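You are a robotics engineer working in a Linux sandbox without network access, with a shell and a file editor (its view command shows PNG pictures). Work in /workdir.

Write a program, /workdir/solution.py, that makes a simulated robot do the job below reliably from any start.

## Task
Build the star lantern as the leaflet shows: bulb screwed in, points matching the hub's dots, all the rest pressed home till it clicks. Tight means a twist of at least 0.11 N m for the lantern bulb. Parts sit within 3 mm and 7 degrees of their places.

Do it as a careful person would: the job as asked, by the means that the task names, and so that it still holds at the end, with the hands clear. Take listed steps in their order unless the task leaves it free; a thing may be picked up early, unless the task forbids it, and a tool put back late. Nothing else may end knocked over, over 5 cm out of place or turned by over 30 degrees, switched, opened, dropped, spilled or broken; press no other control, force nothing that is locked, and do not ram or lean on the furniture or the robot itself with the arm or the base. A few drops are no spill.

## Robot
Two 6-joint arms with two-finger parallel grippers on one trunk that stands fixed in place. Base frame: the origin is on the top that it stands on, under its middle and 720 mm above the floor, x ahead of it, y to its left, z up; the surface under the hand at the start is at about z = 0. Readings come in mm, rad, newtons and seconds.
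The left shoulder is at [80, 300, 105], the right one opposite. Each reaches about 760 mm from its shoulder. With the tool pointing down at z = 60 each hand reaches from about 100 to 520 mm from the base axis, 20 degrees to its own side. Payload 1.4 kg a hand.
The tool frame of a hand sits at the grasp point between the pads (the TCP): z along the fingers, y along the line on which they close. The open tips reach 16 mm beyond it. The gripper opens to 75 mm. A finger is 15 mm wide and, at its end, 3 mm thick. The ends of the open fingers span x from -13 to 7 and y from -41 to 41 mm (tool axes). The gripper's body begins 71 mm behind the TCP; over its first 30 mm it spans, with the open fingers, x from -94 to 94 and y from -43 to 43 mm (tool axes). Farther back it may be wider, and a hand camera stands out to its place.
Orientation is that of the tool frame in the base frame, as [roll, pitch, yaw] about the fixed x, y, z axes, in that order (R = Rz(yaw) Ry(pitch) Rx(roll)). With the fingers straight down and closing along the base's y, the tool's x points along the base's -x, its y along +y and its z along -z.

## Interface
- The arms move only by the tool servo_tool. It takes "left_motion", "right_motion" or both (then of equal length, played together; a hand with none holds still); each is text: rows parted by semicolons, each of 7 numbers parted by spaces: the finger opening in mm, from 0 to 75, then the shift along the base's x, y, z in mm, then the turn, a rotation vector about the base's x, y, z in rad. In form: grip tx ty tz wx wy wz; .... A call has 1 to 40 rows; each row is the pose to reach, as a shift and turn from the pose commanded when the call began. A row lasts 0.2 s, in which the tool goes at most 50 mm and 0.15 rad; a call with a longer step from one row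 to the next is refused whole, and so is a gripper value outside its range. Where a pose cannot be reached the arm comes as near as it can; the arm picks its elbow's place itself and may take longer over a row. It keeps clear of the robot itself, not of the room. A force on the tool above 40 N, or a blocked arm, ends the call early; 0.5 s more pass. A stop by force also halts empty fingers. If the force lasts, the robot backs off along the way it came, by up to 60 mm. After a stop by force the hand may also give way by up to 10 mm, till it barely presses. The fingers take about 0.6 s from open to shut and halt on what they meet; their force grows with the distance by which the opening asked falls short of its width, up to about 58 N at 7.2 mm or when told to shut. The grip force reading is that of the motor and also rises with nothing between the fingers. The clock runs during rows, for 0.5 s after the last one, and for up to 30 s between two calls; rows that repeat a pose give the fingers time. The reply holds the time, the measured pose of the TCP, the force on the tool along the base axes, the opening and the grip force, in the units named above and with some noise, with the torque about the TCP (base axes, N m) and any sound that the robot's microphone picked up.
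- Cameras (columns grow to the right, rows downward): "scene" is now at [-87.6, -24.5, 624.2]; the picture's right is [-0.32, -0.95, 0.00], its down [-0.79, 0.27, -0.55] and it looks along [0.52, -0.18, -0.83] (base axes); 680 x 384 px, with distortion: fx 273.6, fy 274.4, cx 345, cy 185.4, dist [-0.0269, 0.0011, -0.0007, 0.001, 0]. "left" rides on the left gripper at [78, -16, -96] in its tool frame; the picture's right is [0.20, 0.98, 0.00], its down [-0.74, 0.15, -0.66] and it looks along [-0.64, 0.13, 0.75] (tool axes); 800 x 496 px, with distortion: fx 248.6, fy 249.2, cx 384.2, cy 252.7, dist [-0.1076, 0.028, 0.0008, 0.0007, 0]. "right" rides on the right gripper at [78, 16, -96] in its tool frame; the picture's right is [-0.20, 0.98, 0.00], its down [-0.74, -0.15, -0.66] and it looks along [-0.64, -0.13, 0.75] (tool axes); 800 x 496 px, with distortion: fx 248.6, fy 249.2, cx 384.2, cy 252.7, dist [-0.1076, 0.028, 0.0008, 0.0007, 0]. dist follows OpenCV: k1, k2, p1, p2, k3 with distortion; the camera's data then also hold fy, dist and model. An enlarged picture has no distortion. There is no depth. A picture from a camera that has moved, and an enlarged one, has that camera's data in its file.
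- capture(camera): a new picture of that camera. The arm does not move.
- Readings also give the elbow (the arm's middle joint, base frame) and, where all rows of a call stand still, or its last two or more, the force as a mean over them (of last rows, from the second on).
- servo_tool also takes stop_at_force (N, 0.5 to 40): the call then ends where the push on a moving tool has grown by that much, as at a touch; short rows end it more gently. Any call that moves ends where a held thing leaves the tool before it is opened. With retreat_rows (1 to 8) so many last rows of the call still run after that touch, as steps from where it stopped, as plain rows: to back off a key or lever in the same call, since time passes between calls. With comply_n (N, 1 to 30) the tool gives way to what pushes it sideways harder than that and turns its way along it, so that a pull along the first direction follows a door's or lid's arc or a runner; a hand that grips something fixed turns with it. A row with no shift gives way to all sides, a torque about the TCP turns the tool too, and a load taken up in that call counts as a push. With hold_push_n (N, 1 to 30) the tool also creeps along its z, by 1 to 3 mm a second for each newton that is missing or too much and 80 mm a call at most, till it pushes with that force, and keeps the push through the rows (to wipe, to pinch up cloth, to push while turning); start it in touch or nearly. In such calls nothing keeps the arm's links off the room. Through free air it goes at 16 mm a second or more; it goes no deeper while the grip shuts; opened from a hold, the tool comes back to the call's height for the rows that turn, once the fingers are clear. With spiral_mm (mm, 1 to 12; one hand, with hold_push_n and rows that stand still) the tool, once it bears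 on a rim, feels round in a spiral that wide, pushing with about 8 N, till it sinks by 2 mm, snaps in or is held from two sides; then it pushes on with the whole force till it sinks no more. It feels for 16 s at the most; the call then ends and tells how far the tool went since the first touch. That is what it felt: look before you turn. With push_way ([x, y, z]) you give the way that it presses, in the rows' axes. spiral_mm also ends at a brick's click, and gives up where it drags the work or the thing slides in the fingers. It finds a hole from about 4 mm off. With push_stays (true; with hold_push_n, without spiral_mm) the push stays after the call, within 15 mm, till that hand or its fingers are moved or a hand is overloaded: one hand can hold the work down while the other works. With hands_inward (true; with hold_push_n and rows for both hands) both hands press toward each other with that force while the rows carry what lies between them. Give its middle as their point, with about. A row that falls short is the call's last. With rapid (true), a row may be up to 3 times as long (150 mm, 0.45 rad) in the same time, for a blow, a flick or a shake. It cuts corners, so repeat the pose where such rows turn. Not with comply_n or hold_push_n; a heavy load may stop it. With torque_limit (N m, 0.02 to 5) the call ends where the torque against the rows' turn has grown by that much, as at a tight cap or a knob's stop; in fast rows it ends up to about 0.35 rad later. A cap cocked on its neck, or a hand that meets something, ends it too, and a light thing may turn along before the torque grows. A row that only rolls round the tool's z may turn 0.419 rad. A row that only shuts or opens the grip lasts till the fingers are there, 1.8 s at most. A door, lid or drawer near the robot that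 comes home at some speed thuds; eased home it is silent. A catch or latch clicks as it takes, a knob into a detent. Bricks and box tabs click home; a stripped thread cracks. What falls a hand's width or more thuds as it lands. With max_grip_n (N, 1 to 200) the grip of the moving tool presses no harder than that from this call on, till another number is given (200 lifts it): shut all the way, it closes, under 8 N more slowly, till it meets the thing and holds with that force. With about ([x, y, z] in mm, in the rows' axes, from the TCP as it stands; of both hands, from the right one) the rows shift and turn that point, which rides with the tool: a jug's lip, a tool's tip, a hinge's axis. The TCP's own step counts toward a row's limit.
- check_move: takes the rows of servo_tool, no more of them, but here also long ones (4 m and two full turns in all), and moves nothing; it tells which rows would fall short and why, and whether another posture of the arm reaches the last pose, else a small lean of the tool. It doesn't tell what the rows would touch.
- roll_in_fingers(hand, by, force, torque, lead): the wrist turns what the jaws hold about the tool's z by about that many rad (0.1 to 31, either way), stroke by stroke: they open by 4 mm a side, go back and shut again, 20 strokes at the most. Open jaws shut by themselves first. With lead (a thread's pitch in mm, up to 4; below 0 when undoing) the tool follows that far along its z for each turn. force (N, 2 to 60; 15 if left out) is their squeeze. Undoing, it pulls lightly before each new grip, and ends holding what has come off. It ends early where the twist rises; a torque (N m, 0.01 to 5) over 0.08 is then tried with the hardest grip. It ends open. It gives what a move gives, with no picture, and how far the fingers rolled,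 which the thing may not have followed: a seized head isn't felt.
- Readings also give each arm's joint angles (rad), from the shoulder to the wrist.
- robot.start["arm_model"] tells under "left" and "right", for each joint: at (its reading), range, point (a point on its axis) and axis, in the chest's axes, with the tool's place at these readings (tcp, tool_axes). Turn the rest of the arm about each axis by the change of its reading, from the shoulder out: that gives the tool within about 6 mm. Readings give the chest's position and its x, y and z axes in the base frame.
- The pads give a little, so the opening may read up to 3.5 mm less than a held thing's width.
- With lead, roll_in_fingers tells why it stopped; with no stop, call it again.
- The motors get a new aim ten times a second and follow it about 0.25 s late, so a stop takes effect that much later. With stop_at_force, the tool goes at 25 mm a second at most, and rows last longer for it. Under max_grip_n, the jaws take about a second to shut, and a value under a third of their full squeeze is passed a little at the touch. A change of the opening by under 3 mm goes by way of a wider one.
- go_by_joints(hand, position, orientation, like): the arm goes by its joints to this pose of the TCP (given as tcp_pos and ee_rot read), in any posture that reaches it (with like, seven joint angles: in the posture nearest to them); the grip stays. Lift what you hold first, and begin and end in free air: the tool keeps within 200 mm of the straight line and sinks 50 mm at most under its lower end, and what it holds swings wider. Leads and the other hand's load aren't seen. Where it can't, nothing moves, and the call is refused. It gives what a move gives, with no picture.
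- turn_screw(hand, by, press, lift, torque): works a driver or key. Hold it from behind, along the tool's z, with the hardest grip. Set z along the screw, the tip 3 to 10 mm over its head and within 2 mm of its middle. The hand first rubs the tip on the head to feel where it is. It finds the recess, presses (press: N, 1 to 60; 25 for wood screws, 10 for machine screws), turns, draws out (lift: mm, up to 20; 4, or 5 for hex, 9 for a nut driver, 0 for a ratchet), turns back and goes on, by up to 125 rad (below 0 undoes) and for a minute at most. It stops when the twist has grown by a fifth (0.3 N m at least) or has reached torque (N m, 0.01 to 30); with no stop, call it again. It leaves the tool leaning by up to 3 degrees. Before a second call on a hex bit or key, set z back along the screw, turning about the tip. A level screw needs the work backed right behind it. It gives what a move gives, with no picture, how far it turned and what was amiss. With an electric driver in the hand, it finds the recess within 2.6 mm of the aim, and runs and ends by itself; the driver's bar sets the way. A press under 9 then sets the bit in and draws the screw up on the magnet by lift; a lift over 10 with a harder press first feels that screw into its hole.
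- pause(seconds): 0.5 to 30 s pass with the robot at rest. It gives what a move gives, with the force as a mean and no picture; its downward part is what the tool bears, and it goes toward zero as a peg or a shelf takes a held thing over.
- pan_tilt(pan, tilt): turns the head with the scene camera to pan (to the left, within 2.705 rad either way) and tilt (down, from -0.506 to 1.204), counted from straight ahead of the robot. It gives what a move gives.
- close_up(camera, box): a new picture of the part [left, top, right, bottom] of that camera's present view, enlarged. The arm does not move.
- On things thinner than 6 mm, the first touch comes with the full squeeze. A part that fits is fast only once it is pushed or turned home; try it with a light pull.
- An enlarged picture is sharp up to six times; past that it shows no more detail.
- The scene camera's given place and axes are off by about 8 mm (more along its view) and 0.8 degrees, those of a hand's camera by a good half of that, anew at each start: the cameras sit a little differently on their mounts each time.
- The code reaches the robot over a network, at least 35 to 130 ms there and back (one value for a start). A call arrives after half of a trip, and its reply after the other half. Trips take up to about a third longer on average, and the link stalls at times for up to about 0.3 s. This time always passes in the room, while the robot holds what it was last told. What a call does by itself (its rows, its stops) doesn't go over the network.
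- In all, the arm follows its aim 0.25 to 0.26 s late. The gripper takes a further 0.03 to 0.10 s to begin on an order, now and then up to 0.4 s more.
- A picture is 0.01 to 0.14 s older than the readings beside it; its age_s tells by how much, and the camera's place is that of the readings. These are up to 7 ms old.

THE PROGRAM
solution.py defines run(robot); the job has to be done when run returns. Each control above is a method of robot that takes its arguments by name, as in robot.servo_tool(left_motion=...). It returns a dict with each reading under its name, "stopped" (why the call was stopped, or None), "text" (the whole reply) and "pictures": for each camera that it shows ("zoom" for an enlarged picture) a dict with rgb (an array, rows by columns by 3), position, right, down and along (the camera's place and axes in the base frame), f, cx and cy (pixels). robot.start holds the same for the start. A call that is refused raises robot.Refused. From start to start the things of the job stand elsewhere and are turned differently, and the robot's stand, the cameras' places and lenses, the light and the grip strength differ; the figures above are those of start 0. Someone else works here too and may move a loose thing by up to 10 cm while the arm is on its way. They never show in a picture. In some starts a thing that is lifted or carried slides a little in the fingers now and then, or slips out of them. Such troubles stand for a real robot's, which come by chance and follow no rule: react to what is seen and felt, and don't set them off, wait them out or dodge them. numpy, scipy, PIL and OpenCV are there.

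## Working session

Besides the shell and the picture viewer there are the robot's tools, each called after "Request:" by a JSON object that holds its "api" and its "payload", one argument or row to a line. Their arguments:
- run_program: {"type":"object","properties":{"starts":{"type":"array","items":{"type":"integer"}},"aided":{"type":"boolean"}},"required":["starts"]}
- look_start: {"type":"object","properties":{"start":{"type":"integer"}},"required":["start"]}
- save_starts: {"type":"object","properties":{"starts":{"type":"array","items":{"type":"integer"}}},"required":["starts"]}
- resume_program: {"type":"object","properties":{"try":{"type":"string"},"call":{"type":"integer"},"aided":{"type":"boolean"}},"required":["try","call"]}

Start 0 reads:
time: 0.0
left_tcp_pos: [399.6, 294.8, 109.0]
left_ee_rot: [-3.131, -0.002, -3.14]
left_ft_force: [-0.2, -0.8, 0.2]
left_moment: [-0.06, -0.03, -0.01]
left_finger_gap: 75.0
left_grasp_force: 0.0
left_joint angles: [0.009, 0.438, 0.0, 1.353, 1.353, 1.56, 0.01]
left_elbow: [191.8, 298.8, 344.0]
right_tcp_pos: [398.4, -294.6, 119.9]
right_ee_rot: [3.129, -0.019, 3.138]
right_ft_force: [-0.2, -0.2, -0.6]
right_moment: [-0.03, -0.02, -0.01]
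right_finger_gap: 75.0
right_grasp_force: 0.1
right_joint angles: [0.009, 0.454, 0.0, 1.292, 1.415, 1.559, 0.012]
right_elbow: [196.2, -298.9, 341.8]
chest position: [-0.1, -0.0, 105.1]
chest axes: [[1.0, 0.0, 0.0], [0.0, 1.0, 0.0], [0.0, 0.0, 1.0]]
head pan, tilt: [-0.326, 0.983]
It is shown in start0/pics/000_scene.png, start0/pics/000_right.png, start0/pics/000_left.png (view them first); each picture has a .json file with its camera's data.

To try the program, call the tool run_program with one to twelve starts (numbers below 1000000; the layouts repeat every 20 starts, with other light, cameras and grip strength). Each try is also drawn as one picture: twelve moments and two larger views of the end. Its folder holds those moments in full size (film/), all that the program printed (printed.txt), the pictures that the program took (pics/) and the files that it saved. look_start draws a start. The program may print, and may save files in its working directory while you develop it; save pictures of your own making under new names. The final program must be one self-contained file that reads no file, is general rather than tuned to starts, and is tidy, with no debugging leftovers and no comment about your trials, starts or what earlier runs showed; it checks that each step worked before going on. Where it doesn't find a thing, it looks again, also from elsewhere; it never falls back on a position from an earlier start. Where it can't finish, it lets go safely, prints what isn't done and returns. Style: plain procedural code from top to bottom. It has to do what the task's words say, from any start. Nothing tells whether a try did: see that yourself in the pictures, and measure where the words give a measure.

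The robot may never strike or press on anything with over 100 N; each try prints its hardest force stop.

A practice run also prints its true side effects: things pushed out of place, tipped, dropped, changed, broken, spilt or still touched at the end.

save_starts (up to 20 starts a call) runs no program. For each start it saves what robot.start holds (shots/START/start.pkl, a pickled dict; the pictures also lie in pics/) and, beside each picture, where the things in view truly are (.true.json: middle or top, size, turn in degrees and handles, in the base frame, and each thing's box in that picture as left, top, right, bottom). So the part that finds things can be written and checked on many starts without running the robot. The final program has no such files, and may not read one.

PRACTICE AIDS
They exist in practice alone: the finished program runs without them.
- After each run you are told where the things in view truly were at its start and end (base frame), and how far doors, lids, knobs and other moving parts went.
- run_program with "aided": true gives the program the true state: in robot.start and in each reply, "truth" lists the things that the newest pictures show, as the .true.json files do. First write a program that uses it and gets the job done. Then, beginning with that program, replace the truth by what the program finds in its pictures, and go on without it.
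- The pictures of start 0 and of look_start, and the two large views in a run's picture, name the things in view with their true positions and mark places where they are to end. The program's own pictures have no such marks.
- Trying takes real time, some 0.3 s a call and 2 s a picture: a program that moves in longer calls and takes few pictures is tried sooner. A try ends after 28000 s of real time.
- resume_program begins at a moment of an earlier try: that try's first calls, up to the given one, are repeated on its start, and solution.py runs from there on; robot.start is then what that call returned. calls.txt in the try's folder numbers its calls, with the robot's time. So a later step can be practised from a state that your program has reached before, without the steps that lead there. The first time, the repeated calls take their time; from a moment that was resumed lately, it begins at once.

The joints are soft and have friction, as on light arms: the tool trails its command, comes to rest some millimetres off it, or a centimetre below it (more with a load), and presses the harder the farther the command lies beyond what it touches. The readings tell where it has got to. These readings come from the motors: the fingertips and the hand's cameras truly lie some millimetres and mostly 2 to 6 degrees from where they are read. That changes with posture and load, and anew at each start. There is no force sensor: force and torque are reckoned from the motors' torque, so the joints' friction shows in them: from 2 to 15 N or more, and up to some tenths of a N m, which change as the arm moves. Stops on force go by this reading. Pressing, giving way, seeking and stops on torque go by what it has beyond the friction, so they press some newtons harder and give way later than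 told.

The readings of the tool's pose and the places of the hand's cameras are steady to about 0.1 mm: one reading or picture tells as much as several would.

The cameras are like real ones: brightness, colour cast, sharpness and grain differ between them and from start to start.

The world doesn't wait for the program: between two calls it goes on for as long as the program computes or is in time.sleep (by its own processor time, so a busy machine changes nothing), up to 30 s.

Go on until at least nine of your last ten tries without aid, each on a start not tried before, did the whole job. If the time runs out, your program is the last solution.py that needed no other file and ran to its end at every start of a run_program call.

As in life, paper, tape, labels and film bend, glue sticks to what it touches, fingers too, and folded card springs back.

```bash
cd /workdir; ls -laR . | head -50; cat start0/pics/*.json; nproc; free -g; python3 -c "import sys, numpy, scipy, cv2; print(sys.version, numpy.__version__, scipy.__version__, cv2.__version__)"
```

```text
.:
total 16
drwxr-xr-x  4 agent agent 4096 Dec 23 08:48 .
drwxr-xr-x 22 root  root  4096 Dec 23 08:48 ..
drwxr-xr-x  2 agent agent 4096 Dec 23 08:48 pics
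drwxr-xr-x  3 agent agent 4096 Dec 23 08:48 start0

./pics:
total 8
drwxr-xr-x 2 agent agent 4096 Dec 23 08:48 .
drwxr-xr-x 4 agent agent 4096 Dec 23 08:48 ..

./start0:
total 12
drwxr-xr-x 3 agent agent 4096 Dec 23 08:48 .
drwxr-xr-x 4 agent agent 4096 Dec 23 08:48 ..
drwxr-xr-x 2 agent agent 4096 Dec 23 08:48 pics

./start0/pics:
total 1380
drwxr-xr-x 2 agent agent   4096 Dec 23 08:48 .
drwxr-xr-x 3 agent agent   4096 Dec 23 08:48 ..
-rw-r--r-- 1 agent agent    272 Jan  1  1970 000_left.json
-rw-r--r-- 1 agent agent 436082 Jan  1  1970 000_left.png
-rw-r--r-- 1 agent agent    271 Jan  1  1970 000_right.json
-rw-r--r-- 1 agent agent 550205 Jan  1  1970 000_right.png
-rw-r--r-- 1 agent agent    273 Jan  1  1970 000_scene.json
-rw-r--r-- 1 agent agent 399300 Jan  1  1970 000_scene.png
{"position": [321.6, 279.7, 206.6], "right": [-0.2034, 0.979, -0.0096], "down": [0.7398, 0.1602, 0.6534], "along": [0.6412, 0.1258, -0.7569], "f": 248.6, "cx": 384.2, "cy": 252.7, "fy": 249.2, "dist": [-0.1076, 0.028, 0.0008, 0.0007, 0], "model": "radial", "age_s": 0.026}{"position": [321.8, -280.1, 217.8], "right": [0.2075, 0.9782, 0.008], "down": [0.7506, -0.1645, 0.64], "along": [0.6274, -0.1268, -0.7684], "f": 248.6, "cx": 384.2, "cy": 252.7, "fy": 249.2, "dist": [-0.1076, 0.028, 0.0008, 0.0007, 0], "model": "radial", "age_s": 0.031}{"position": [-87.6, -24.5, 624.2], "right": [-0.3213, -0.947, 0.0], "down": [-0.7883, 0.2675, -0.5542], "along": [0.5248, -0.1781, -0.8324], "f": 273.6, "cx": 345.0, "cy": 185.4, "fy": 274.4, "dist": [-0.0269, 0.0011, -0.0007, 0.001, 0], "model": "radial", "age_s": 0.048}2
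               total        used        free      shared  buff/cache   available
Mem:               3           0           3           0           0           3
Swap:              0           0           0
3.13.15 (main, Aug  5 2026, 12:25:43) [GCC 15.3.0] 2.3.5 1.16.1 4.12.0
```

View /workdir/start0/pics/000_scene.png

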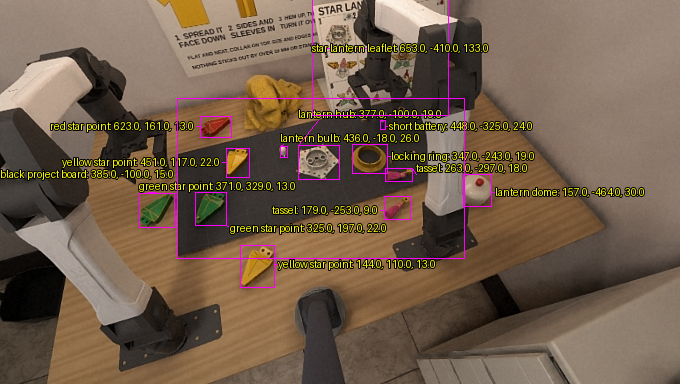

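View /workdir/start0/pics/000_right.png

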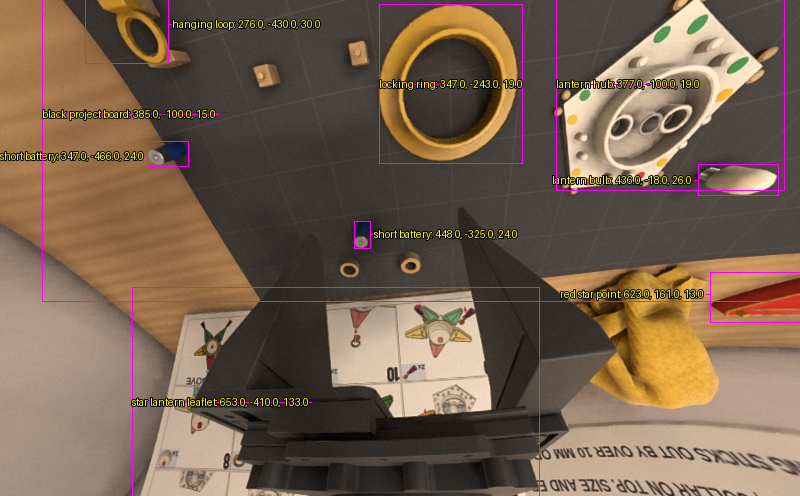

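View /workdir/start0/pics/000_left.png

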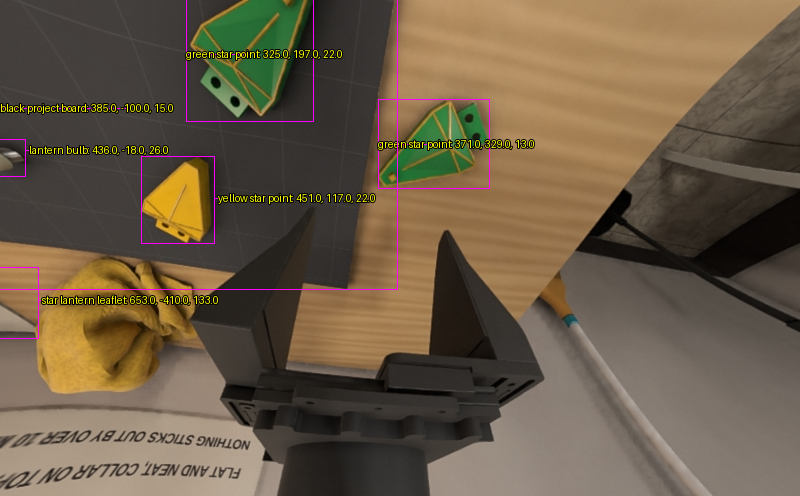

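Request:
{"api": "save_starts", "payload": {
  "starts": [0,1,2,3,4,5,6,7,8,9,10,11,12,13,14,15,16,17,18,19]
}}

```text
shots/0: start.pkl, pics/000_scene.true.json, pics/000_right.true.json, pics/000_left.true.json
shots/1: start.pkl, pics/000_scene.true.json, pics/000_right.true.json, pics/000_left.true.json
shots/2: start.pkl, pics/000_scene.true.json, pics/000_right.true.json, pics/000_left.true.json
shots/3: start.pkl, pics/000_scene.true.json, pics/000_right.true.json, pics/000_left.true.json
shots/4: start.pkl, pics/000_scene.true.json, pics/000_right.true.json, pics/000_left.true.json
shots/5: start.pkl, pics/000_scene.true.json, pics/000_right.true.json, pics/000_left.true.json
shots/6: start.pkl, pics/000_scene.true.json, pics/000_right.true.json, pics/000_left.true.json
shots/7: start.pkl, pics/000_scene.true.json, pics/000_right.true.json, pics/000_left.true.json
shots/8: start.pkl, pics/000_scene.true.json, pics/000_right.true.json, pics/000_left.true.json
shots/9: start.pkl, pics/000_scene.true.json, pics/000_right.true.json, pics/000_left.true.json
shots/10: start.pkl, pics/000_scene.true.json, pics/000_right.true.json, pics/000_left.true.json
shots/11: start.pkl, pics/000_scene.true.json, pics/000_right.true.json, pics/000_left.true.json
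shots/12: start.pkl, pics/000_scene.true.json, pics/000_right.true.json, pics/000_left.true.json
shots/13: start.pkl, pics/000_scene.true.json, pics/000_right.true.json, pics/000_left.true.json
shots/14: start.pkl, pics/000_scene.true.json, pics/000_right.true.json, pics/000_left.true.json
shots/15: start.pkl, pics/000_scene.true.json, pics/000_right.true.json, pics/000_left.true.json
shots/16: start.pkl, pics/000_scene.true.json, pics/000_right.true.json, pics/000_left.true.json
shots/17: start.pkl, pics/000_scene.true.json, pics/000_right.true.json, pics/000_left.true.json
shots/18: start.pkl, pics/000_scene.true.json, pics/000_right.true.json, pics/000_left.true.json
shots/19: start.pkl, pics/000_scene.true.json, pics/000_right.true.json, pics/000_left.true.json
```

Request:
{"api": "look_start", "payload": {
  "start": 1
}}

```text
time: 0.0
left_tcp_pos: [398.7, 294.4, 119.6]
left_ee_rot: [-3.129, -0.005, -3.138]
left_ft_force: [0.0, 0.3, 0.1]
left_moment: [-0.04, -0.02, 0.05]
left_finger_gap: 75.0
left_grasp_force: 0.0
left_joint angles: [0.009, 0.438, 0.0, 1.311, 1.398, 1.559, 0.012]
left_elbow: [191.8, 298.9, 344.0]
right_tcp_pos: [160.5, -541.7, 123.9]
right_ee_rot: [-3.133, -0.003, 3.136]
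right_ft_force: [0.9, -0.4, 0.7]
right_moment: [0.0, 0.0, 0.03]
right_finger_gap: 75.0
right_grasp_force: 0.0
right_joint angles: [-1.028, 0.031, 0.0, 1.799, 1.306, 1.578, -1.023]
right_elbow: [75.1, -324.0, 368.8]
chest position: [-0.3, -0.0, 105.1]
chest axes: [[1.0, 0.0, 0.0], [0.0, 1.0, 0.0], [0.0, 0.0, 1.0]]
head pan, tilt: [-0.202, 0.946]
pictures: runs/002_start1/pics/000_scene.png, runs/002_start1/pics/000_right.png, runs/002_start1/pics/000_left.png
```

```bash
cd /workdir; ls -R shots/0 runs; cat shots/0/pics/000_scene.true.json; echo; cat shots/0/pics/000_right.true.json; echo; python3 -c "
import pickle
d=pickle.load(open('shots/0/start.pkl','rb'))
for k,v in d.items():
    if k=='pictures':
        for c,p in v.items(): print(c,{a:(b if a!='rgb' else b.shape) for a,b in p.items()})
    else: print(k,':',v)
"
```

```text
runs:
002_start1

runs/002_start1:
pics

runs/002_start1/pics:
000_left.json
000_left.png
000_right.json
000_right.png
000_scene.json
000_scene.png

shots/0:
pics
start.pkl

shots/0/pics:
000_left.json
000_left.png
000_left.true.json
000_right.json
000_right.png
000_right.true.json
000_scene.json
000_scene.png
000_scene.true.json
{"time_s": 0.0, "things": [{"name": "red star point", "centre": [623.0, 161.0, 13.0], "size": [54.0, 91.0, 25.0], "yaw": -161.0, "tilt": 0, "foot_top_z": [0.0, 25.0], "box": [200, 116, 231, 137]}, {"name": "yellow star point", "centre": [144.0, 110.0, 13.0], "size": [54.0, 91.0, 25.0], "yaw": 43.0, "tilt": 0, "foot_top_z": [0.0, 25.0], "box": [240, 245, 274, 287]}, {"name": "yellow star point", "centre": [451.0, 117.0, 22.0], "size": [54.0, 91.0, 25.0], "yaw": 61.0, "tilt": 0, "foot_top_z": [9.0, 34.0], "box": [226, 148, 249, 177]}, {"name": "green star point", "centre": [371.0, 329.0, 13.0], "size": [54.0, 91.0, 25.0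], "yaw": -138.0, "tilt": 0, "foot_top_z": [0.0, 25.0], "box": [139, 193, 174, 227]}, {"name": "green star point", "centre": [325.0, 197.0, 22.0], "size": [54.0, 91.0, 25.0], "yaw": 50.0, "tilt": 0, "foot_top_z": [9.0, 34.0], "box": [195, 192, 226, 225]}, {"name": "lantern bulb", "centre": [436.0, -18.0, 26.0], "size": [18.0, 18.0, 34.0], "yaw": 175.0, "tilt": 0, "foot_top_z": [9.0, 43.0], "box": [280, 146, 287, 157]}, {"name": "short battery", "centre": [448.0, -325.0, 24.0], "size": [12.0, 12.0, 30.0], "yaw": 150.0, "tilt": 0, "foot_top_z": [9.0, 39.0], "box": [380, 120, 385, 129]}, {"name": "short battery", "centre": [347.0, -466.0, 24.0], "size": [12.0, 12.0, 30.0], "yaw": -100.0, "tilt": 0, "foot_top_z": [9.0, 39.0]}, {"name": "locking ring", "centre": [347.0, -243.0, 19.0], "size": [98.0, 98.0, 20.0], "yaw": 107.0, "tilt": 0, "foot_top_z": [9.0, 29.0], "box": [352, 144, 387, 173]}, {"name": "lantern dome", "centre": [157.0, -464.0, 30.0], "size": [78.0, 78.0, 60.0], "yaw": 166.0, "tilt": 0, "foot_top_z": [0.0, 60.0], "box": [463, 174, 491, 206]}, {"name": "tassel", "centre": [179.0, -253.0, 9.0], "size": [24.0, 72.0, 26.0], "yaw": 22.0, "tilt": 11, "foot_top_z": [-9.0, 27.0], "box": [384, 196, 410, 219]}, {"name": "tassel", "centre": [263.0, -297.0, 18.0], "size": [24.0, 72.0, 26.0], "yaw": 13.0, "tilt": 81, "foot_top_z": [2.0, 34.0], "box": [385, 168, 412, 181]}, {"name": "hanging loop", "centre": [276.0, -430.0, 30.0], "size": [24.0, 37.0, 10.0], "yaw": -90.0, "tilt": 0, "foot_top_z": [25.0, 35.0]}, {"name": "lantern hub", "centre": [377.0, -100.0, 19.0], "size": [118.0, 112.0, 20.0], "yaw": -90.0, "tilt": 0, "foot_top_z": [9.0, 29.0], "box": [298, 145, 339, 179]}, {"name": "black project board", "centre": [385.0, -100.0, 15.0], "size": [760.0, 320.0, 30.0], "yaw":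 -90.0, "tilt": 0, "foot_top_z": [0.0, 30.0], "box": [177, 98, 464, 258]}, {"name": "star lantern leaflet", "centre": [653.0, -410.0, 133.0], "size": [420.0, 193.0, 265.0], "yaw": -90.0, "tilt": 0, "foot_top_z": [0.0, 265.0], "box": [312, -15, 448, 115]}]}
{"time_s": 0.0, "things": [{"name": "red star point", "centre": [623.0, 161.0, 13.0], "size": [54.0, 91.0, 25.0], "yaw": -161.0, "tilt": 0, "foot_top_z": [0.0, 25.0], "box": [710, 272, 839, 322]}, {"name": "yellow star point", "centre": [144.0, 110.0, 13.0], "size": [54.0, 91.0, 25.0], "yaw": 43.0, "tilt": 0, "foot_top_z": [0.0, 25.0]}, {"name": "yellow star point", "centre": [451.0, 117.0, 22.0], "size": [54.0, 91.0, 25.0], "yaw": 61.0, "tilt": 0, "foot_top_z": [9.0, 34.0]}, {"name": "green star point", "centre": [371.0, 329.0, 13.0], "size": [54.0, 91.0, 25.0], "yaw": -138.0, "tilt": 0, "foot_top_z": [0.0, 25.0]}, {"name": "green star point", "centre": [325.0, 197.0, 22.0], "size": [54.0, 91.0, 25.0], "yaw": 50.0, "tilt": 0, "foot_top_z": [9.0, 34.0]}, {"name": "lantern bulb", "centre": [436.0, -18.0, 26.0], "size": [18.0, 18.0, 34.0], "yaw": 175.0, "tilt": 0, "foot_top_z": [9.0, 43.0], "box": [698, 164, 778, 195]}, {"name": "short battery", "centre": [448.0, -325.0, 24.0], "size": [12.0, 12.0, 30.0], "yaw": 150.0, "tilt": 0, "foot_top_z": [9.0, 39.0], "box": [354, 221, 370, 248]}, {"name": "short battery", "centre": [347.0, -466.0, 24.0], "size": [12.0, 12.0, 30.0], "yaw": -100.0, "tilt": 0, "foot_top_z": [9.0, 39.0], "box": [147, 141, 188, 166]}, {"name": "locking ring", "centre": [347.0, -243.0, 19.0], "size": [98.0, 98.0, 20.0], "yaw": 107.0, "tilt": 0, "foot_top_z": [9.0, 29.0], "box": [379, 4, 522, 163]}, {"name": "lantern dome", "centre": [157.0, -464.0, 30.0], "size": [78.0, 78.0, 60.0], "yaw": 166.0, "tilt":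 0, "foot_top_z": [0.0, 60.0]}, {"name": "tassel", "centre": [179.0, -253.0, 9.0], "size": [24.0, 72.0, 26.0], "yaw": 22.0, "tilt": 11, "foot_top_z": [-9.0, 27.0]}, {"name": "tassel", "centre": [263.0, -297.0, 18.0], "size": [24.0, 72.0, 26.0], "yaw": 13.0, "tilt": 81, "foot_top_z": [2.0, 34.0]}, {"name": "hanging loop", "centre": [276.0, -430.0, 30.0], "size": [24.0, 37.0, 10.0], "yaw": -90.0, "tilt": 0, "foot_top_z": [25.0, 35.0], "box": [85, -17, 168, 63]}, {"name": "lantern hub", "centre": [377.0, -100.0, 19.0], "size": [118.0, 112.0, 20.0], "yaw": -90.0, "tilt": 0, "foot_top_z": [9.0, 29.0], "box": [556, -21, 784, 190]}, {"name": "black project board", "centre": [385.0, -100.0, 15.0], "size": [760.0, 320.0, 30.0], "yaw": -90.0, "tilt": 0, "foot_top_z": [0.0, 30.0], "box": [42, -78, 915, 301]}, {"name": "star lantern leaflet", "centre": [653.0, -410.0, 133.0], "size": [420.0, 193.0, 265.0], "yaw": -90.0, "tilt": 0, "foot_top_z": [0.0, 265.0], "box": [132, 287, 539, 518]}]}
stopped : None
text : time: 0.0
left_tcp_pos: [399.6, 294.8, 109.0]
left_ee_rot: [-3.131, -0.002, -3.14]
left_ft_force: [-0.2, -0.8, 0.2]
left_moment: [-0.06, -0.03, -0.01]
left_finger_gap: 75.0
left_grasp_force: 0.0
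left_joint angles: [0.009, 0.438, 0.0, 1.353, 1.353, 1.56, 0.01]
left_elbow: [191.8, 298.8, 344.0]
right_tcp_pos: [398.4, -294.6, 119.9]
right_ee_rot: [3.129, -0.019, 3.138]
right_ft_force: [-0.2, -0.2, -0.6]
right_moment: [-0.03, -0.02, -0.01]
right_finger_gap: 75.0
right_grasp_force: 0.1
right_joint angles: [0.009, 0.454, 0.0, 1.292, 1.415, 1.559, 0.012]
right_elbow: [196.2, -298.9, 341.8]
chest position: [-0.1, -0.0, 105.1]
chest axes: [[1.0, 0.0, 0.0], [0.0, 1.0, 0.0], [0.0, 0.0, 1.0]]
head pan, tilt: [-0.326, 0.983]
time : 0.0
left_tcp_pos : [399.6, 294.8, 109.0]
left_ee_rot : [-3.131, -0.002, -3.14]
left_ft_force : [-0.2, -0.8, 0.2]
left_moment : [-0.06, -0.03, -0.01]
left_finger_gap : 75.0
left_grasp_force : 0.0
left_joint angles : [0.009, 0.438, 0.0, 1.353, 1.353, 1.56, 0.01]
left_elbow : [191.8, 298.8, 344.0]
right_tcp_pos : [398.4, -294.6, 119.9]
right_ee_rot : [3.129, -0.019, 3.138]
right_ft_force : [-0.2, -0.2, -0.6]
right_moment : [-0.03, -0.02, -0.01]
right_finger_gap : 75.0
right_grasp_force : 0.1
right_joint angles : [0.009, 0.454, 0.0, 1.292, 1.415, 1.559, 0.012]
right_elbow : [196.2, -298.9, 341.8]
chest position : [-0.1, -0.0, 105.1]
chest axes : [[1.0, 0.0, 0.0], [0.0, 1.0, 0.0], [0.0, 0.0, 1.0]]
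head pan, tilt : [-0.326, 0.983]
scene {'position': array([-87.6, -24.5, 624.2]), 'right': array([-0.3213, -0.947 ,  0.    ]), 'down': array([-0.7883,  0.2675, -0.5542]), 'along': array([ 0.5248, -0.1781, -0.8324]), 'f': 273.6, 'cx': 345.0, 'cy': 185.4, 'fy': 274.4, 'dist': array([-0.0269,  0.0011, -0.0007,  0.001 ,  0.    ]), 'model': 'radial', 'age_s': 0.048, 'rgb': (384, 680, 3)}
right {'position': array([ 321.8, -280.1,  217.8]), 'right': array([0.2075, 0.9782, 0.008 ]), 'down': array([ 0.7506, -0.1645,  0.64  ]), 'along': array([ 0.6274, -0.1268, -0.7684]), 'f': 248.6, 'cx': 384.2, 'cy': 252.7, 'fy': 249.2, 'dist': array([-0.1076,  0.028 ,  0.0008,  0.0007,  0.    ]), 'model': 'radial', 'age_s': 0.031, 'rgb': (496, 800, 3)}
left {'position': array([321.6, 279.7, 206.6]), 'right': array([-0.2034,  0.979 , -0.0096]), 'down': array([0.7398, 0.1602, 0.6534]), 'along': array([ 0.6412,  0.1258, -0.7569]), 'f': 248.6, 'cx': 384.2, 'cy': 252.7, 'fy': 249.2, 'dist': array([-0.1076,  0.028 ,  0.0008,  0.0007,  0.    ]), 'model': 'radial', 'age_s': 0.026, 'rgb': (496, 800, 3)}
arm_model : {'left': {'at': [0.00838, 0.4372, 0.0, 1.35333, 1.35263, 1.5598, 0.01047], 'range': [[-2.58309, 3.01942], [-1.53589, 2.05949], [0.0, 0.0], [0.03491, 3.05433], [-1.53589, 1.53589], [0.03491, 3.10669], [-2.05949, 2.05949]], 'point': [[60.0, 300.0, -40.9], [80.0, 299.8, 0.0], [80.0, 299.8, 0.0], [191.8, 298.9, 239.2], [444.0, 296.7, 244.3], [483.3, 296.4, 170.3], [443.8, 296.4, 135.0]], 'axis': [[0.0, 0.0, -1.0], [0.0084, 1.0, 0.0], [0.0, 0.0, 0.0], [0.0084, 1.0, 0.0], [0.0084, 1.0, 0.0], [1.0, -0.0084, -0.0016], [0.0017, 0.0109, 0.9999]], 'slides': [False, False, False, False, False, False, False], 'tcp': [399.6, 294.9, 4.1], 'tool_axes': [[-1.0, -0.0021, 0.0017], [-0.0021, 0.9999, -0.0109], [-0.0017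, -0.0109, -0.9999]]}, 'right': {'at': [0.00873, 0.45291, 0.0, 1.29154, 1.41599, 1.55893, 0.01152], 'range': [[-2.58309, 3.01942], [-1.53589, 2.05949], [0.0, 0.0], [0.03491, 3.05433], [-1.53589, 1.53589], [0.03491, 3.10669], [-2.05949, 2.05949]], 'point': [[60.0, -300.0, -40.9], [80.0, -299.8, 0.0], [80.0, -299.8, 0.0], [195.5, -298.8, 237.4], [447.2, -296.6, 254.2], [485.3, -296.3, 179.4], [445.1, -296.2, 144.9]], 'axis': [[0.0, 0.0, 1.0], [-0.0087, 1.0, 0.0], [0.0, 0.0, 0.0], [-0.0087, 1.0, 0.0], [-0.0087, 1.0, 0.0], [-0.9998, -0.0087, 0.0189], [-0.019, 0.0118, -0.9998]], 'slides': [False, False, False, False, False, False, False], 'tcp': [398.7, -294.6, 14.8], 'tool_axes': [[-0.9998, 0.0028, 0.019], [0.003, 0.9999, 0.0117], [-0.019, 0.0118, -0.9998]]}}
```

View /workdir/runs/002_start1/pics/000_scene.png

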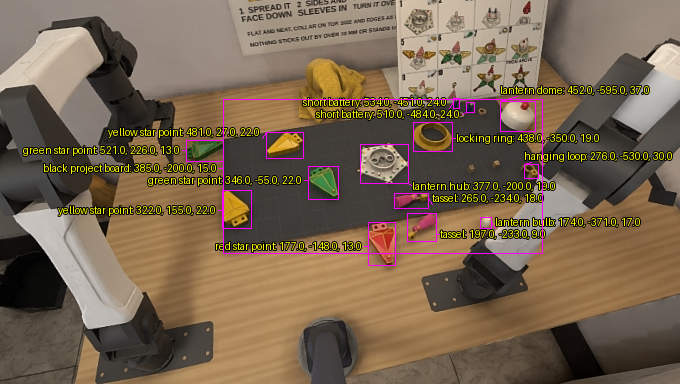

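```bash
cd /workdir; python3 -c "
import json,pickle,numpy as np,cv2
for s in range(20):
    t=json.load(open(f'shots/{s}/pics/000_scene.true.json'))['things']
    d=pickle.load(open(f'shots/{s}/start.pkl','rb'))
    print('==',s,d['left_tcp_pos'],d['right_tcp_pos'],d['head pan, tilt'],d['chest position'])
    print('  '+'; '.join('%s %d,%d,%d y%d%s'%(x['name'].replace('star point','P').replace('lantern ','').replace('black project ','').replace('short ',''),*x['centre'],x['yaw'],(' t%d'%x['tilt'] if x['tilt'] else '')) for x in t))
for k in range(2):
    ims=[cv2.imread(f'shots/{s}/pics/000_scene.png') for s in range(k*10,k*10+9)]
    cv2.imwrite(f'pics/over{k}.png',np.vstack([np.hstack(ims[i*3:i*3+3]) for i in range(3)]))
"
```

```text
== 0 [399.6, 294.8, 109.0] [398.4, -294.6, 119.9] [-0.326, 0.983] [-0.1, -0.0, 105.1]
  red P 623,161,13 y-161; yellow P 144,110,13 y43; yellow P 451,117,22 y61; green P 371,329,13 y-138; green P 325,197,22 y50; bulb 436,-18,26 y175; battery 448,-325,24 y150; battery 347,-466,24 y-100; locking ring 347,-243,19 y107; dome 157,-464,30 y166; tassel 179,-253,9 y22 t11; tassel 263,-297,18 y13 t81; hanging loop 276,-430,30 y-90; hub 377,-100,19 y-90; board 385,-100,15 y-90; star leaflet 653,-410,133 y-90
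== 1 [398.7, 294.4, 119.6] [160.5, -541.7, 123.9] [-0.202, 0.946] [-0.3, -0.0, 105.1]
  red P 177,-148,13 y89; yellow P 481,27,22 y26; yellow P 322,155,22 y-70; green P 521,226,13 y-170; green P 346,-55,22 y111; bulb 174,-371,17 y81; battery 534,-451,24 y40; battery 510,-484,24 y-13; locking ring 438,-350,19 y-49; dome 452,-595,37 y-121 t11; tassel 197,-233,9 y-148 t66; tassel 265,-234,18 y-15 t81; hanging loop 276,-530,30 y-90; hub 377,-200,19 y-90; board 385,-200,15 y-90
== 2 [399.1, 295.1, 117.5] [398.0, -294.3, 122.6] [0.265, 1.066] [0.1, 0.0, 105.0]Traceback (most recent call last):
  File "<string>", line 7, in <module>
    print('  '+'; '.join('%s %d,%d,%d y%d%s'%(x['name'].replace('star point','P').replace('lantern ','').replace('black project ','').replace('short ',''),*x['centre'],x['yaw'],(' t%d'%x['tilt'] if x['tilt'] else '')) for x in t))
               ~~~~~~~~~^^^^^^^^^^^^^^^^^^^^^^^^^^^^^^^^^^^^^^^^^^^^^^^^^^^^^^^^^^^^^^^^^^^^^^^^^^^^^^^^^^^^^^^^^^^^^^^^^^^^^^^^^^^^^^^^^^^^^^^^^^^^^^^^^^^^^^^^^^^^^^^^^^^^^^^^^^^^^^^^^^^^^^^^^^^^^^^^^^^^^^^^^^^^^^^^^^^^^^^^^^^^^
  File "<string>", line 7, in <genexpr>
    print('  '+'; '.join('%s %d,%d,%d y%d%s'%(x['name'].replace('star point','P').replace('lantern ','').replace('black project ','').replace('short ',''),*x['centre'],x['yaw'],(' t%d'%x['tilt'] if x['tilt'] else '')) for x in t))
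                                                                                                                                                                        ~^^^^^^^
KeyError: 'yaw'
```

View /workdir/pics/over0.png

```text
The path /workdir/pics/over0.png does not exist. Please provide a valid path.
```

```bash
cd /workdir; python3 -c "
import json,pickle,numpy as np,cv2
for s in range(2,20):
    t={}
    for c in ['scene','left','right']:
        for x in json.load(open(f'shots/{s}/pics/000_{c}.true.json'))['things']: t[(x['name'],tuple(x.get('centre',[0])))]=x
    t=t.values()
    d=pickle.load(open(f'shots/{s}/start.pkl','rb'))
    print('==',s,[round(v) for v in d['left_tcp_pos']],[round(v) for v in d['right_tcp_pos']],d['head pan, tilt'])
    print('  '+'; '.join('%s %d,%d,%d y%s%s'%(x['name'].replace(' star point','').replace('lantern ','').replace('black project ','').replace('short battery','bat').replace('locking ','').replace('hanging ',''),*x['centre'],int(x.get('yaw',999)),(' t%d'%x['tilt'] if x.get('tilt') else '')) for x in t))
for k in range(2):
    ims=[cv2.imread(f'shots/{s}/pics/000_scene.png') for s in range(k*10,k*10+9)]
    cv2.imwrite(f'pics/over{k}.png',np.vstack([np.hstack(ims[i*3:i*3+3]) for i in range(3)]))
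"
```

```text
== 2 [399, 295, 118] [398, -294, 123] [0.265, 1.066]
  red 300,347,22 y154; yellow 282,523,22 y103; yellow 205,252,22 y-92; green 404,552,17 y-76 t13; green 124,140,13 y-35; bulb 451,224,26 y91; bat 390,-13,24 y-36; bat 451,112,24 y-131; ring 364,-118,19 y92; dome 415,-252,36 y156 t9; tassel 310,-43,18 y90 t63; tassel 136,-218,9 y-62 t66; loop 226,-180,30 y-90; hub 327,150,19 y-90; board 335,150,15 y-90; small yellow t-shirt 606,229,32 y999
== 3 [400, 295, 113] [400, -295, 120] [-0.246, 0.929]
  red 477,24,22 y-78; yellow 503,-298,22 y175; yellow 266,144,22 y77; green 448,236,13 y-16; green 282,-64,22 y113; bulb 194,-306,17 y11; bat 329,-541,24 y-18; ring 222,-203,19 y-94 t10; dome 404,-411,39 y84; tassel 359,-335,18 y80 t63; tassel 190,-537,9 y-127 t81; loop 276,-530,30 y-90; hub 377,-200,19 y-90; board 385,-200,15 y-90; small yellow t-shirt 656,-121,32 y999; star leaflet 653,-510,133 y-90
== 4 [397, 295, 119] [398, -296, 124] [-0.084, 1.045]
  red 398,180,22 y9; yellow 170,-21,21 y-83 t16; yellow 288,167,22 y-115; green 484,326,22 y163; green 130,181,14 y65 t5; bulb 180,-111,26 y-115; bat 256,-290,24 y-150; bat 454,-218,24 y175; ring 359,-191,19 y23; dome 389,-332,39 y-28; tassel 327,-492,9 y-14 t11; tassel 145,-279,9 y175 t11; loop 226,-380,30 y-90; star leaflet 603,-360,133 y-90; hub 327,-50,19 y-90; board 335,-50,15 y-90
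== 5 [398, 294, 116] [189, -629, 118] [-0.304, 1.124]
  red 556,67,20 y-69 t10; yellow 245,-43,22 y152; yellow 162,116,13 y-64; green 432,138,22 y-149; green 141,-176,13 y-119; bulb 423,-64,26 y18; bat 155,-469,15 y166; bat 253,-416,24 y-29; ring 387,-443,19 y-10; dome 383,-594,37 y-39 t11; tassel 278,-163,18 y-11 t63; tassel 170,-389,9 y-116 t11; loop 276,-530,30 y-90
== 6 [397, 295, 115] [399, -294, 121] [-0.279, 0.988]
  red 498,20,22 y150; yellow 234,-89,22 y-132; yellow 639,120,13 y61; green 424,206,18 y153 t11; green 382,-69,22 y130; bulb 520,-61,26 y-4; bat 288,-272,24 y-161; bat 318,-517,24 y31; ring 435,-497,19 y21; dome 205,-376,36 y33 t10; tassel 500,-211,18 y21 t63; tassel 207,-283,10 y105 t5; loop 276,-530,30 y-90; hub 377,-200,19 y-90; board 385,-200,15 y-90; small yellow t-shirt 656,-121,32 y999
== 7 [394, 295, 121] [189, -629, 118] [-0.182, 0.948]
  red 348,250,22 y-66; yellow 496,165,22 y-157; yellow 216,266,20 y-91 t15; green 199,12,16 y174 t12; green 151,-200,13 y-159; bulb 501,-400,26 y118; bat 376,-514,15 y-156; bat 394,-217,24 y-7; ring 268,-516,15 y169 t6; dome 405,-430,39 y-90; tassel 192,-205,9 y157 t63; tassel 387,-334,18 y137 t63; loop 276,-430,30 y-90; hub 377,-100,19 y-90; board 385,-100,15 y-90; small yellow t-shirt 656,-21,32 y999
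== 8 [397, 295, 116] [398, -295, 121] [-0.482, 1.168]
  red 415,-77,22 y9; yellow 422,161,22 y26; yellow 131,-107,22 y-135; green 225,172,22 y169; green 114,27,20 y-119 t11; bulb 295,-623,17 y-131; bat 266,-343,24 y159; ring 321,-445,19 y81; dome 179,-600,36 y88 t9; tassel 123,-447,18 y-27 t11; tassel 177,-344,18 y130 t63; loop 176,-530,30 y-90; hub 277,-200,19 y-90; board 285,-200,15 y-90; small yellow t-shirt 556,-121,32 y999; star leaflet 553,-510,133 y-90
== 9 [397, 295, 115] [399, -294, 120] [-0.084, 0.93]
  red 456,237,13 y18; yellow 484,-69,22 y-114; yellow 249,-228,22 y154; green 326,158,22 y-4; green 240,-1,22 y15; bulb 496,-145,26 y36; bat 366,-603,15 y-131; bat 309,-329,24 y-162; ring 419,-349,19 y-160; dome 405,-530,39 y-90; tassel 205,-408,10 y105 t5; tassel 427,-619,9 y-48 t11; loop 276,-530,30 y-90; hub 377,-200,19 y-90; board 385,-200,15 y-90; small yellow t-shirt 656,-121,32 y999
== 10 [398, 295, 115] [199, -522, 119] [-0.401, 1.201]
  red 363,155,22 y-90; yellow 505,170,13 y-15; yellow 334,324,13 y76; green 176,242,22 y66; green 146,20,22 y63; bulb 278,-491,17 y130; bat 386,-220,24 y135; bat 332,-515,15 y135; ring 136,-162,19 y120; dome 311,-222,39 y73; tassel 93,-472,12 y-60 t16; tassel 160,-316,18 y85 t63; loop 176,-430,30 y-90; star leaflet 553,-410,133 y-90; small yellow t-shirt 556,-21,32 y999; hub 277,-100,19 y-90
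== 11 [398, 295, 115] [398, -295, 120] [-0.195, 0.956]
  red 450,236,22 y121; yellow 459,59,22 y5; yellow 320,297,18 y80 t14; green 137,154,13 y-10; green 94,-112,13 y-161; bulb 247,-506,17 y4; bat 497,-181,24 y39; bat 480,-209,24 y-94; ring 405,-315,19 y-90; dome 201,-343,36 y-149 t9; tassel 195,-236,12 y-155 t178; tassel 262,-57,18 y32 t63; loop 276,-430,30 y-90; hub 377,-100,19 y-90; board 385,-100,15 y-90; star leaflet 653,-410,133 y-90
== 12 [400, 295, 115] [397, -295, 121] [-0.375, 0.935]
  red 328,-41,22 y-81; yellow 457,-36,22 y134; yellow 235,131,22 y-32; green 406,206,17 y44 t15; green 155,-130,13 y-132; bulb 520,-202,26 y69; bat 283,-364,24 y57; bat 292,-619,15 y151; ring 394,-631,10 y-57; dome 72,-478,30 y-116; tassel 382,-404,18 y83 t81; tassel 176,-331,9 y-140 t63; loop 276,-530,30 y-90; hub 377,-200,19 y-90; board 385,-200,15 y-90; small yellow t-shirt 656,-121,32 y999
== 13 [397, 295, 115] [399, -294, 120] [-0.25, 0.918]
  red 478,209,22 y-18; yellow 203,166,18 y132 t9; yellow 213,-19,20 y106 t9; green 374,289,20 y-178 t15; green 339,168,22 y87; bulb 466,-111,26 y-113; bat 463,-148,24 y-57; ring 318,-233,19 y83; dome 426,-362,39 y17; tassel 414,-529,9 y2 t11; tassel 494,-225,18 y121 t63; loop 276,-430,30 y-90; hub 377,-100,19 y-90; board 385,-100,15 y-90; star leaflet 653,-410,133 y-90; small yellow t-shirt 656,-21,32 y999
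== 14 [400, 294, 112] [397, -295, 126] [0.08, 1.101]
  red 490,445,22 y-153; yellow 406,313,22 y-179; yellow 373,550,18 y179 t11; green 260,297,22 y-37; green 162,303,19 y177 t14; bulb 272,-184,26 y11; bat 334,-149,24 y-148; bat 236,-302,15 y115; ring 355,-65,19 y-90; dome 436,-228,39 y26; tassel 118,121,9 y-23 t79; tassel 109,-28,9 y-60 t11; loop 226,-180,30 y-90; hub 327,150,19 y-90; board 335,150,15 y-90; small yellow t-shirt 606,229,32 y999
== 15 [399, 295, 109] [400, -294, 120] [-0.304, 0.883]
  red 393,290,20 y2 t10; yellow 514,319,13 y108; yellow 187,-33,15 y118 t3; green 194,144,16 y145 t11; green 571,177,16 y-3 t12; bulb 338,-185,26 y-26; bat 505,-33,24 y171; bat 216,-242,15 y-107; ring 405,-315,19 y-90; dome 499,-211,39 y3; tassel 225,-202,17 y91 t7; tassel 351,-524,9 y29 t28; loop 276,-430,30 y-90; hub 377,-100,19 y-90; board 385,-100,15 y-90; star leaflet 653,-410,133 y-90
== 16 [397, 295, 111] [196, -523, 127] [-0.342, 1.005]
  red 565,149,19 y-74 t8; yellow 461,25,22 y96; yellow 244,173,22 y-31; green 524,257,22 y103; green 138,-15,13 y-97; bulb 234,-173,26 y-14; bat 460,-499,6 y-180 t90; bat 344,-430,24 y-161; ring 411,-284,19 y180; dome 275,-270,39 y-66; tassel 182,-48,9 y149 t28; tassel 404,-515,12 y-2 t19; loop 276,-430,30 y-90; hub 377,-100,19 y-90; board 385,-100,15 y-90; small yellow t-shirt 656,-21,32 y999
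== 17 [398, 295, 126] [161, -541, 124] [-0.258, 1.021]
  red 531,190,20 y-156 t11; yellow 384,241,13 y-105; yellow 223,-64,22 y76; green 210,38,18 y173 t14; green 348,-38,22 y-134; bulb 466,-453,26 y38; bat 493,-348,24 y37; bat 251,-418,24 y2; ring 230,-253,19 y54; dome 444,-615,35 y70 t7; tassel 186,-478,9 y-173 t11; tassel 329,-507,18 y19 t63; loop 276,-530,30 y-90; hub 377,-200,19 y-90; board 385,-200,15 y-90
== 18 [398, 294, 119] [396, -295, 124] [-0.405, 0.969]
  red 146,127,17 y-108 t10; yellow 417,-68,22 y8; yellow 170,-193,21 y-78 t15; green 302,-41,22 y-166; green 316,199,13 y-39; bulb 433,-381,26 y5; bat 291,-371,24 y111; bat 183,-639,15 y179; ring 355,-465,19 y-90; dome 418,-606,39 y-67; tassel 200,-302,18 y-67 t81; tassel 134,-473,9 y-83 t11; loop 226,-580,30 y-90; hub 327,-250,19 y-90; board 335,-250,15 y-90; small yellow t-shirt 606,-171,32 y999
== 19 [396, 294, 116] [399, -295, 121] [-0.339, 1.096]
  red 480,44,16 y-69 t10; yellow 224,-41,22 y128; yellow 192,140,22 y169; green 386,175,22 y-138; green 374,-120,22 y180; bulb 413,-321,26 y-25; bat 231,-304,24 y-155; bat 406,-361,24 y104; ring 313,-391,19 y86; dome 361,-609,35 y159 t8; tassel 97,-577,9 y178 t11; tassel 63,-513,9 y-77 t11; loop 176,-530,30 y-90; hub 277,-200,19 y-90; board 285,-200,15 y-90; small yellow t-shirt 556,-121,32 y999
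```

View /workdir/pics/over0.png

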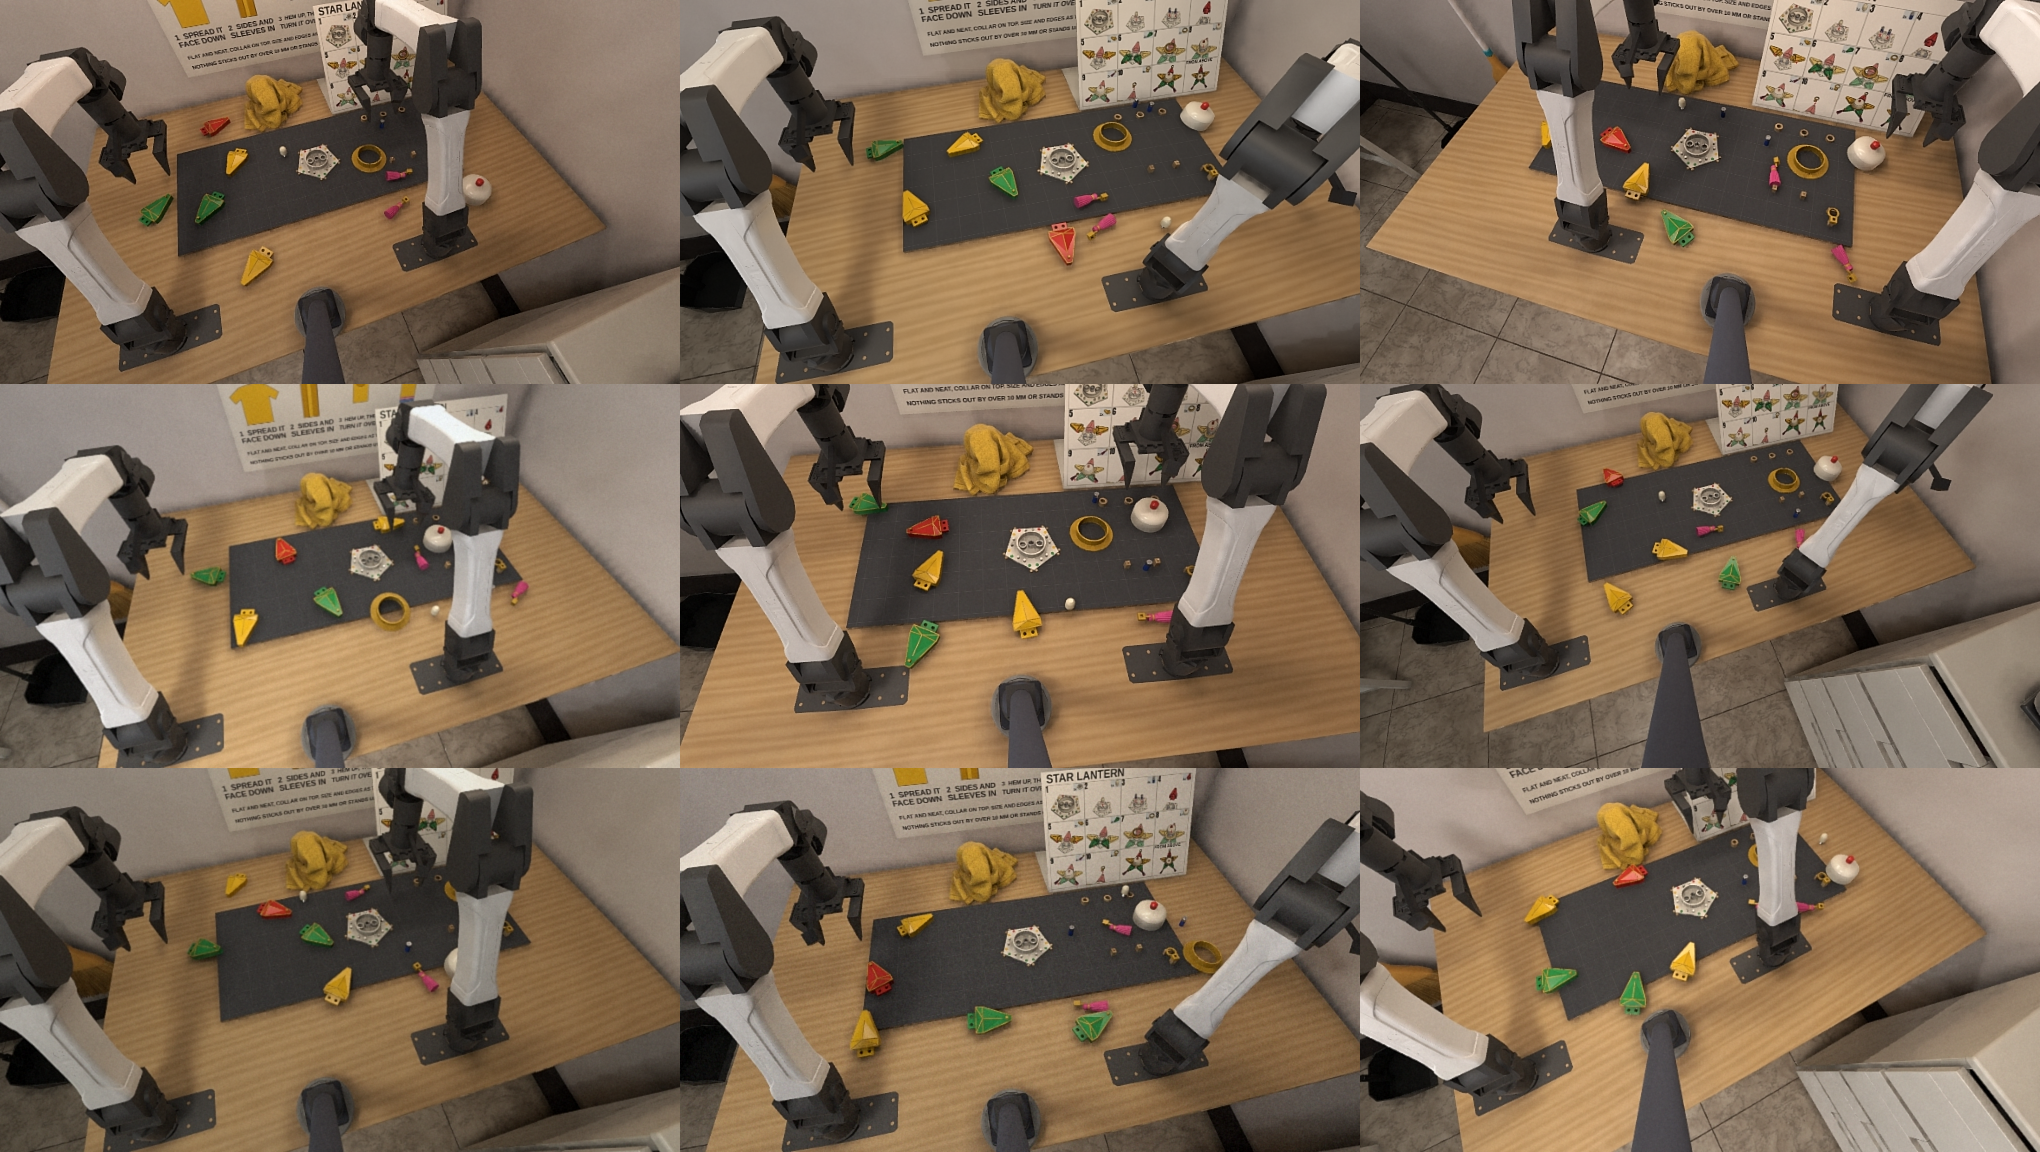

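```bash
cd /workdir; cat > solution.py <<'E'
import numpy as np
def run(robot):
    r=robot.pan_tilt(pan=-0.55,tilt=0.65)
    print(r['text'])
    r=robot.capture(camera='scene')
    print(r['text'])
    p=r['pictures']['scene']
    def pr(X):
        d=np.array(X)-p['position']; z=d@p['along']
        return p['cx']+p['f']*(d@p['right'])/z, p['cy']+p['f']*(d@p['down'])/z
    c=np.array([pr([x,y,z]) for x,z in((600,0),(720,265)) for y in(-510+215,-510-215)])
    l,t=c.min(0); rr,b=c.max(0)
    print(l,t,rr,b)
    r=robot.close_up(camera='scene',box=[int(l),int(t),int(rr),int(b)])
    print(r['text'])
    print({k:(v if k!='rgb' else v.shape) for k,v in r['pictures']['zoom'].items()})
    w=(rr-l)/2;h=(b-t)/2
    for i in range(2):
        for j in range(2):
            r=robot.close_up(camera='scene',box=[int(l+j*w-5),int(t+i*h-5),int(l+j*w+w+5),int(t+i*h+h+5)])
    u,v=pr([377,-200,20])
    r=robot.close_up(camera='scene',box=[int(u-35),int(v-30),int(u+35),int(v+30)])
    print(r['text'])
    print({k:(v if k!='rgb' else v.shape) for k,v in r['pictures']['zoom'].items()})
E
```

```text
(no output)
```

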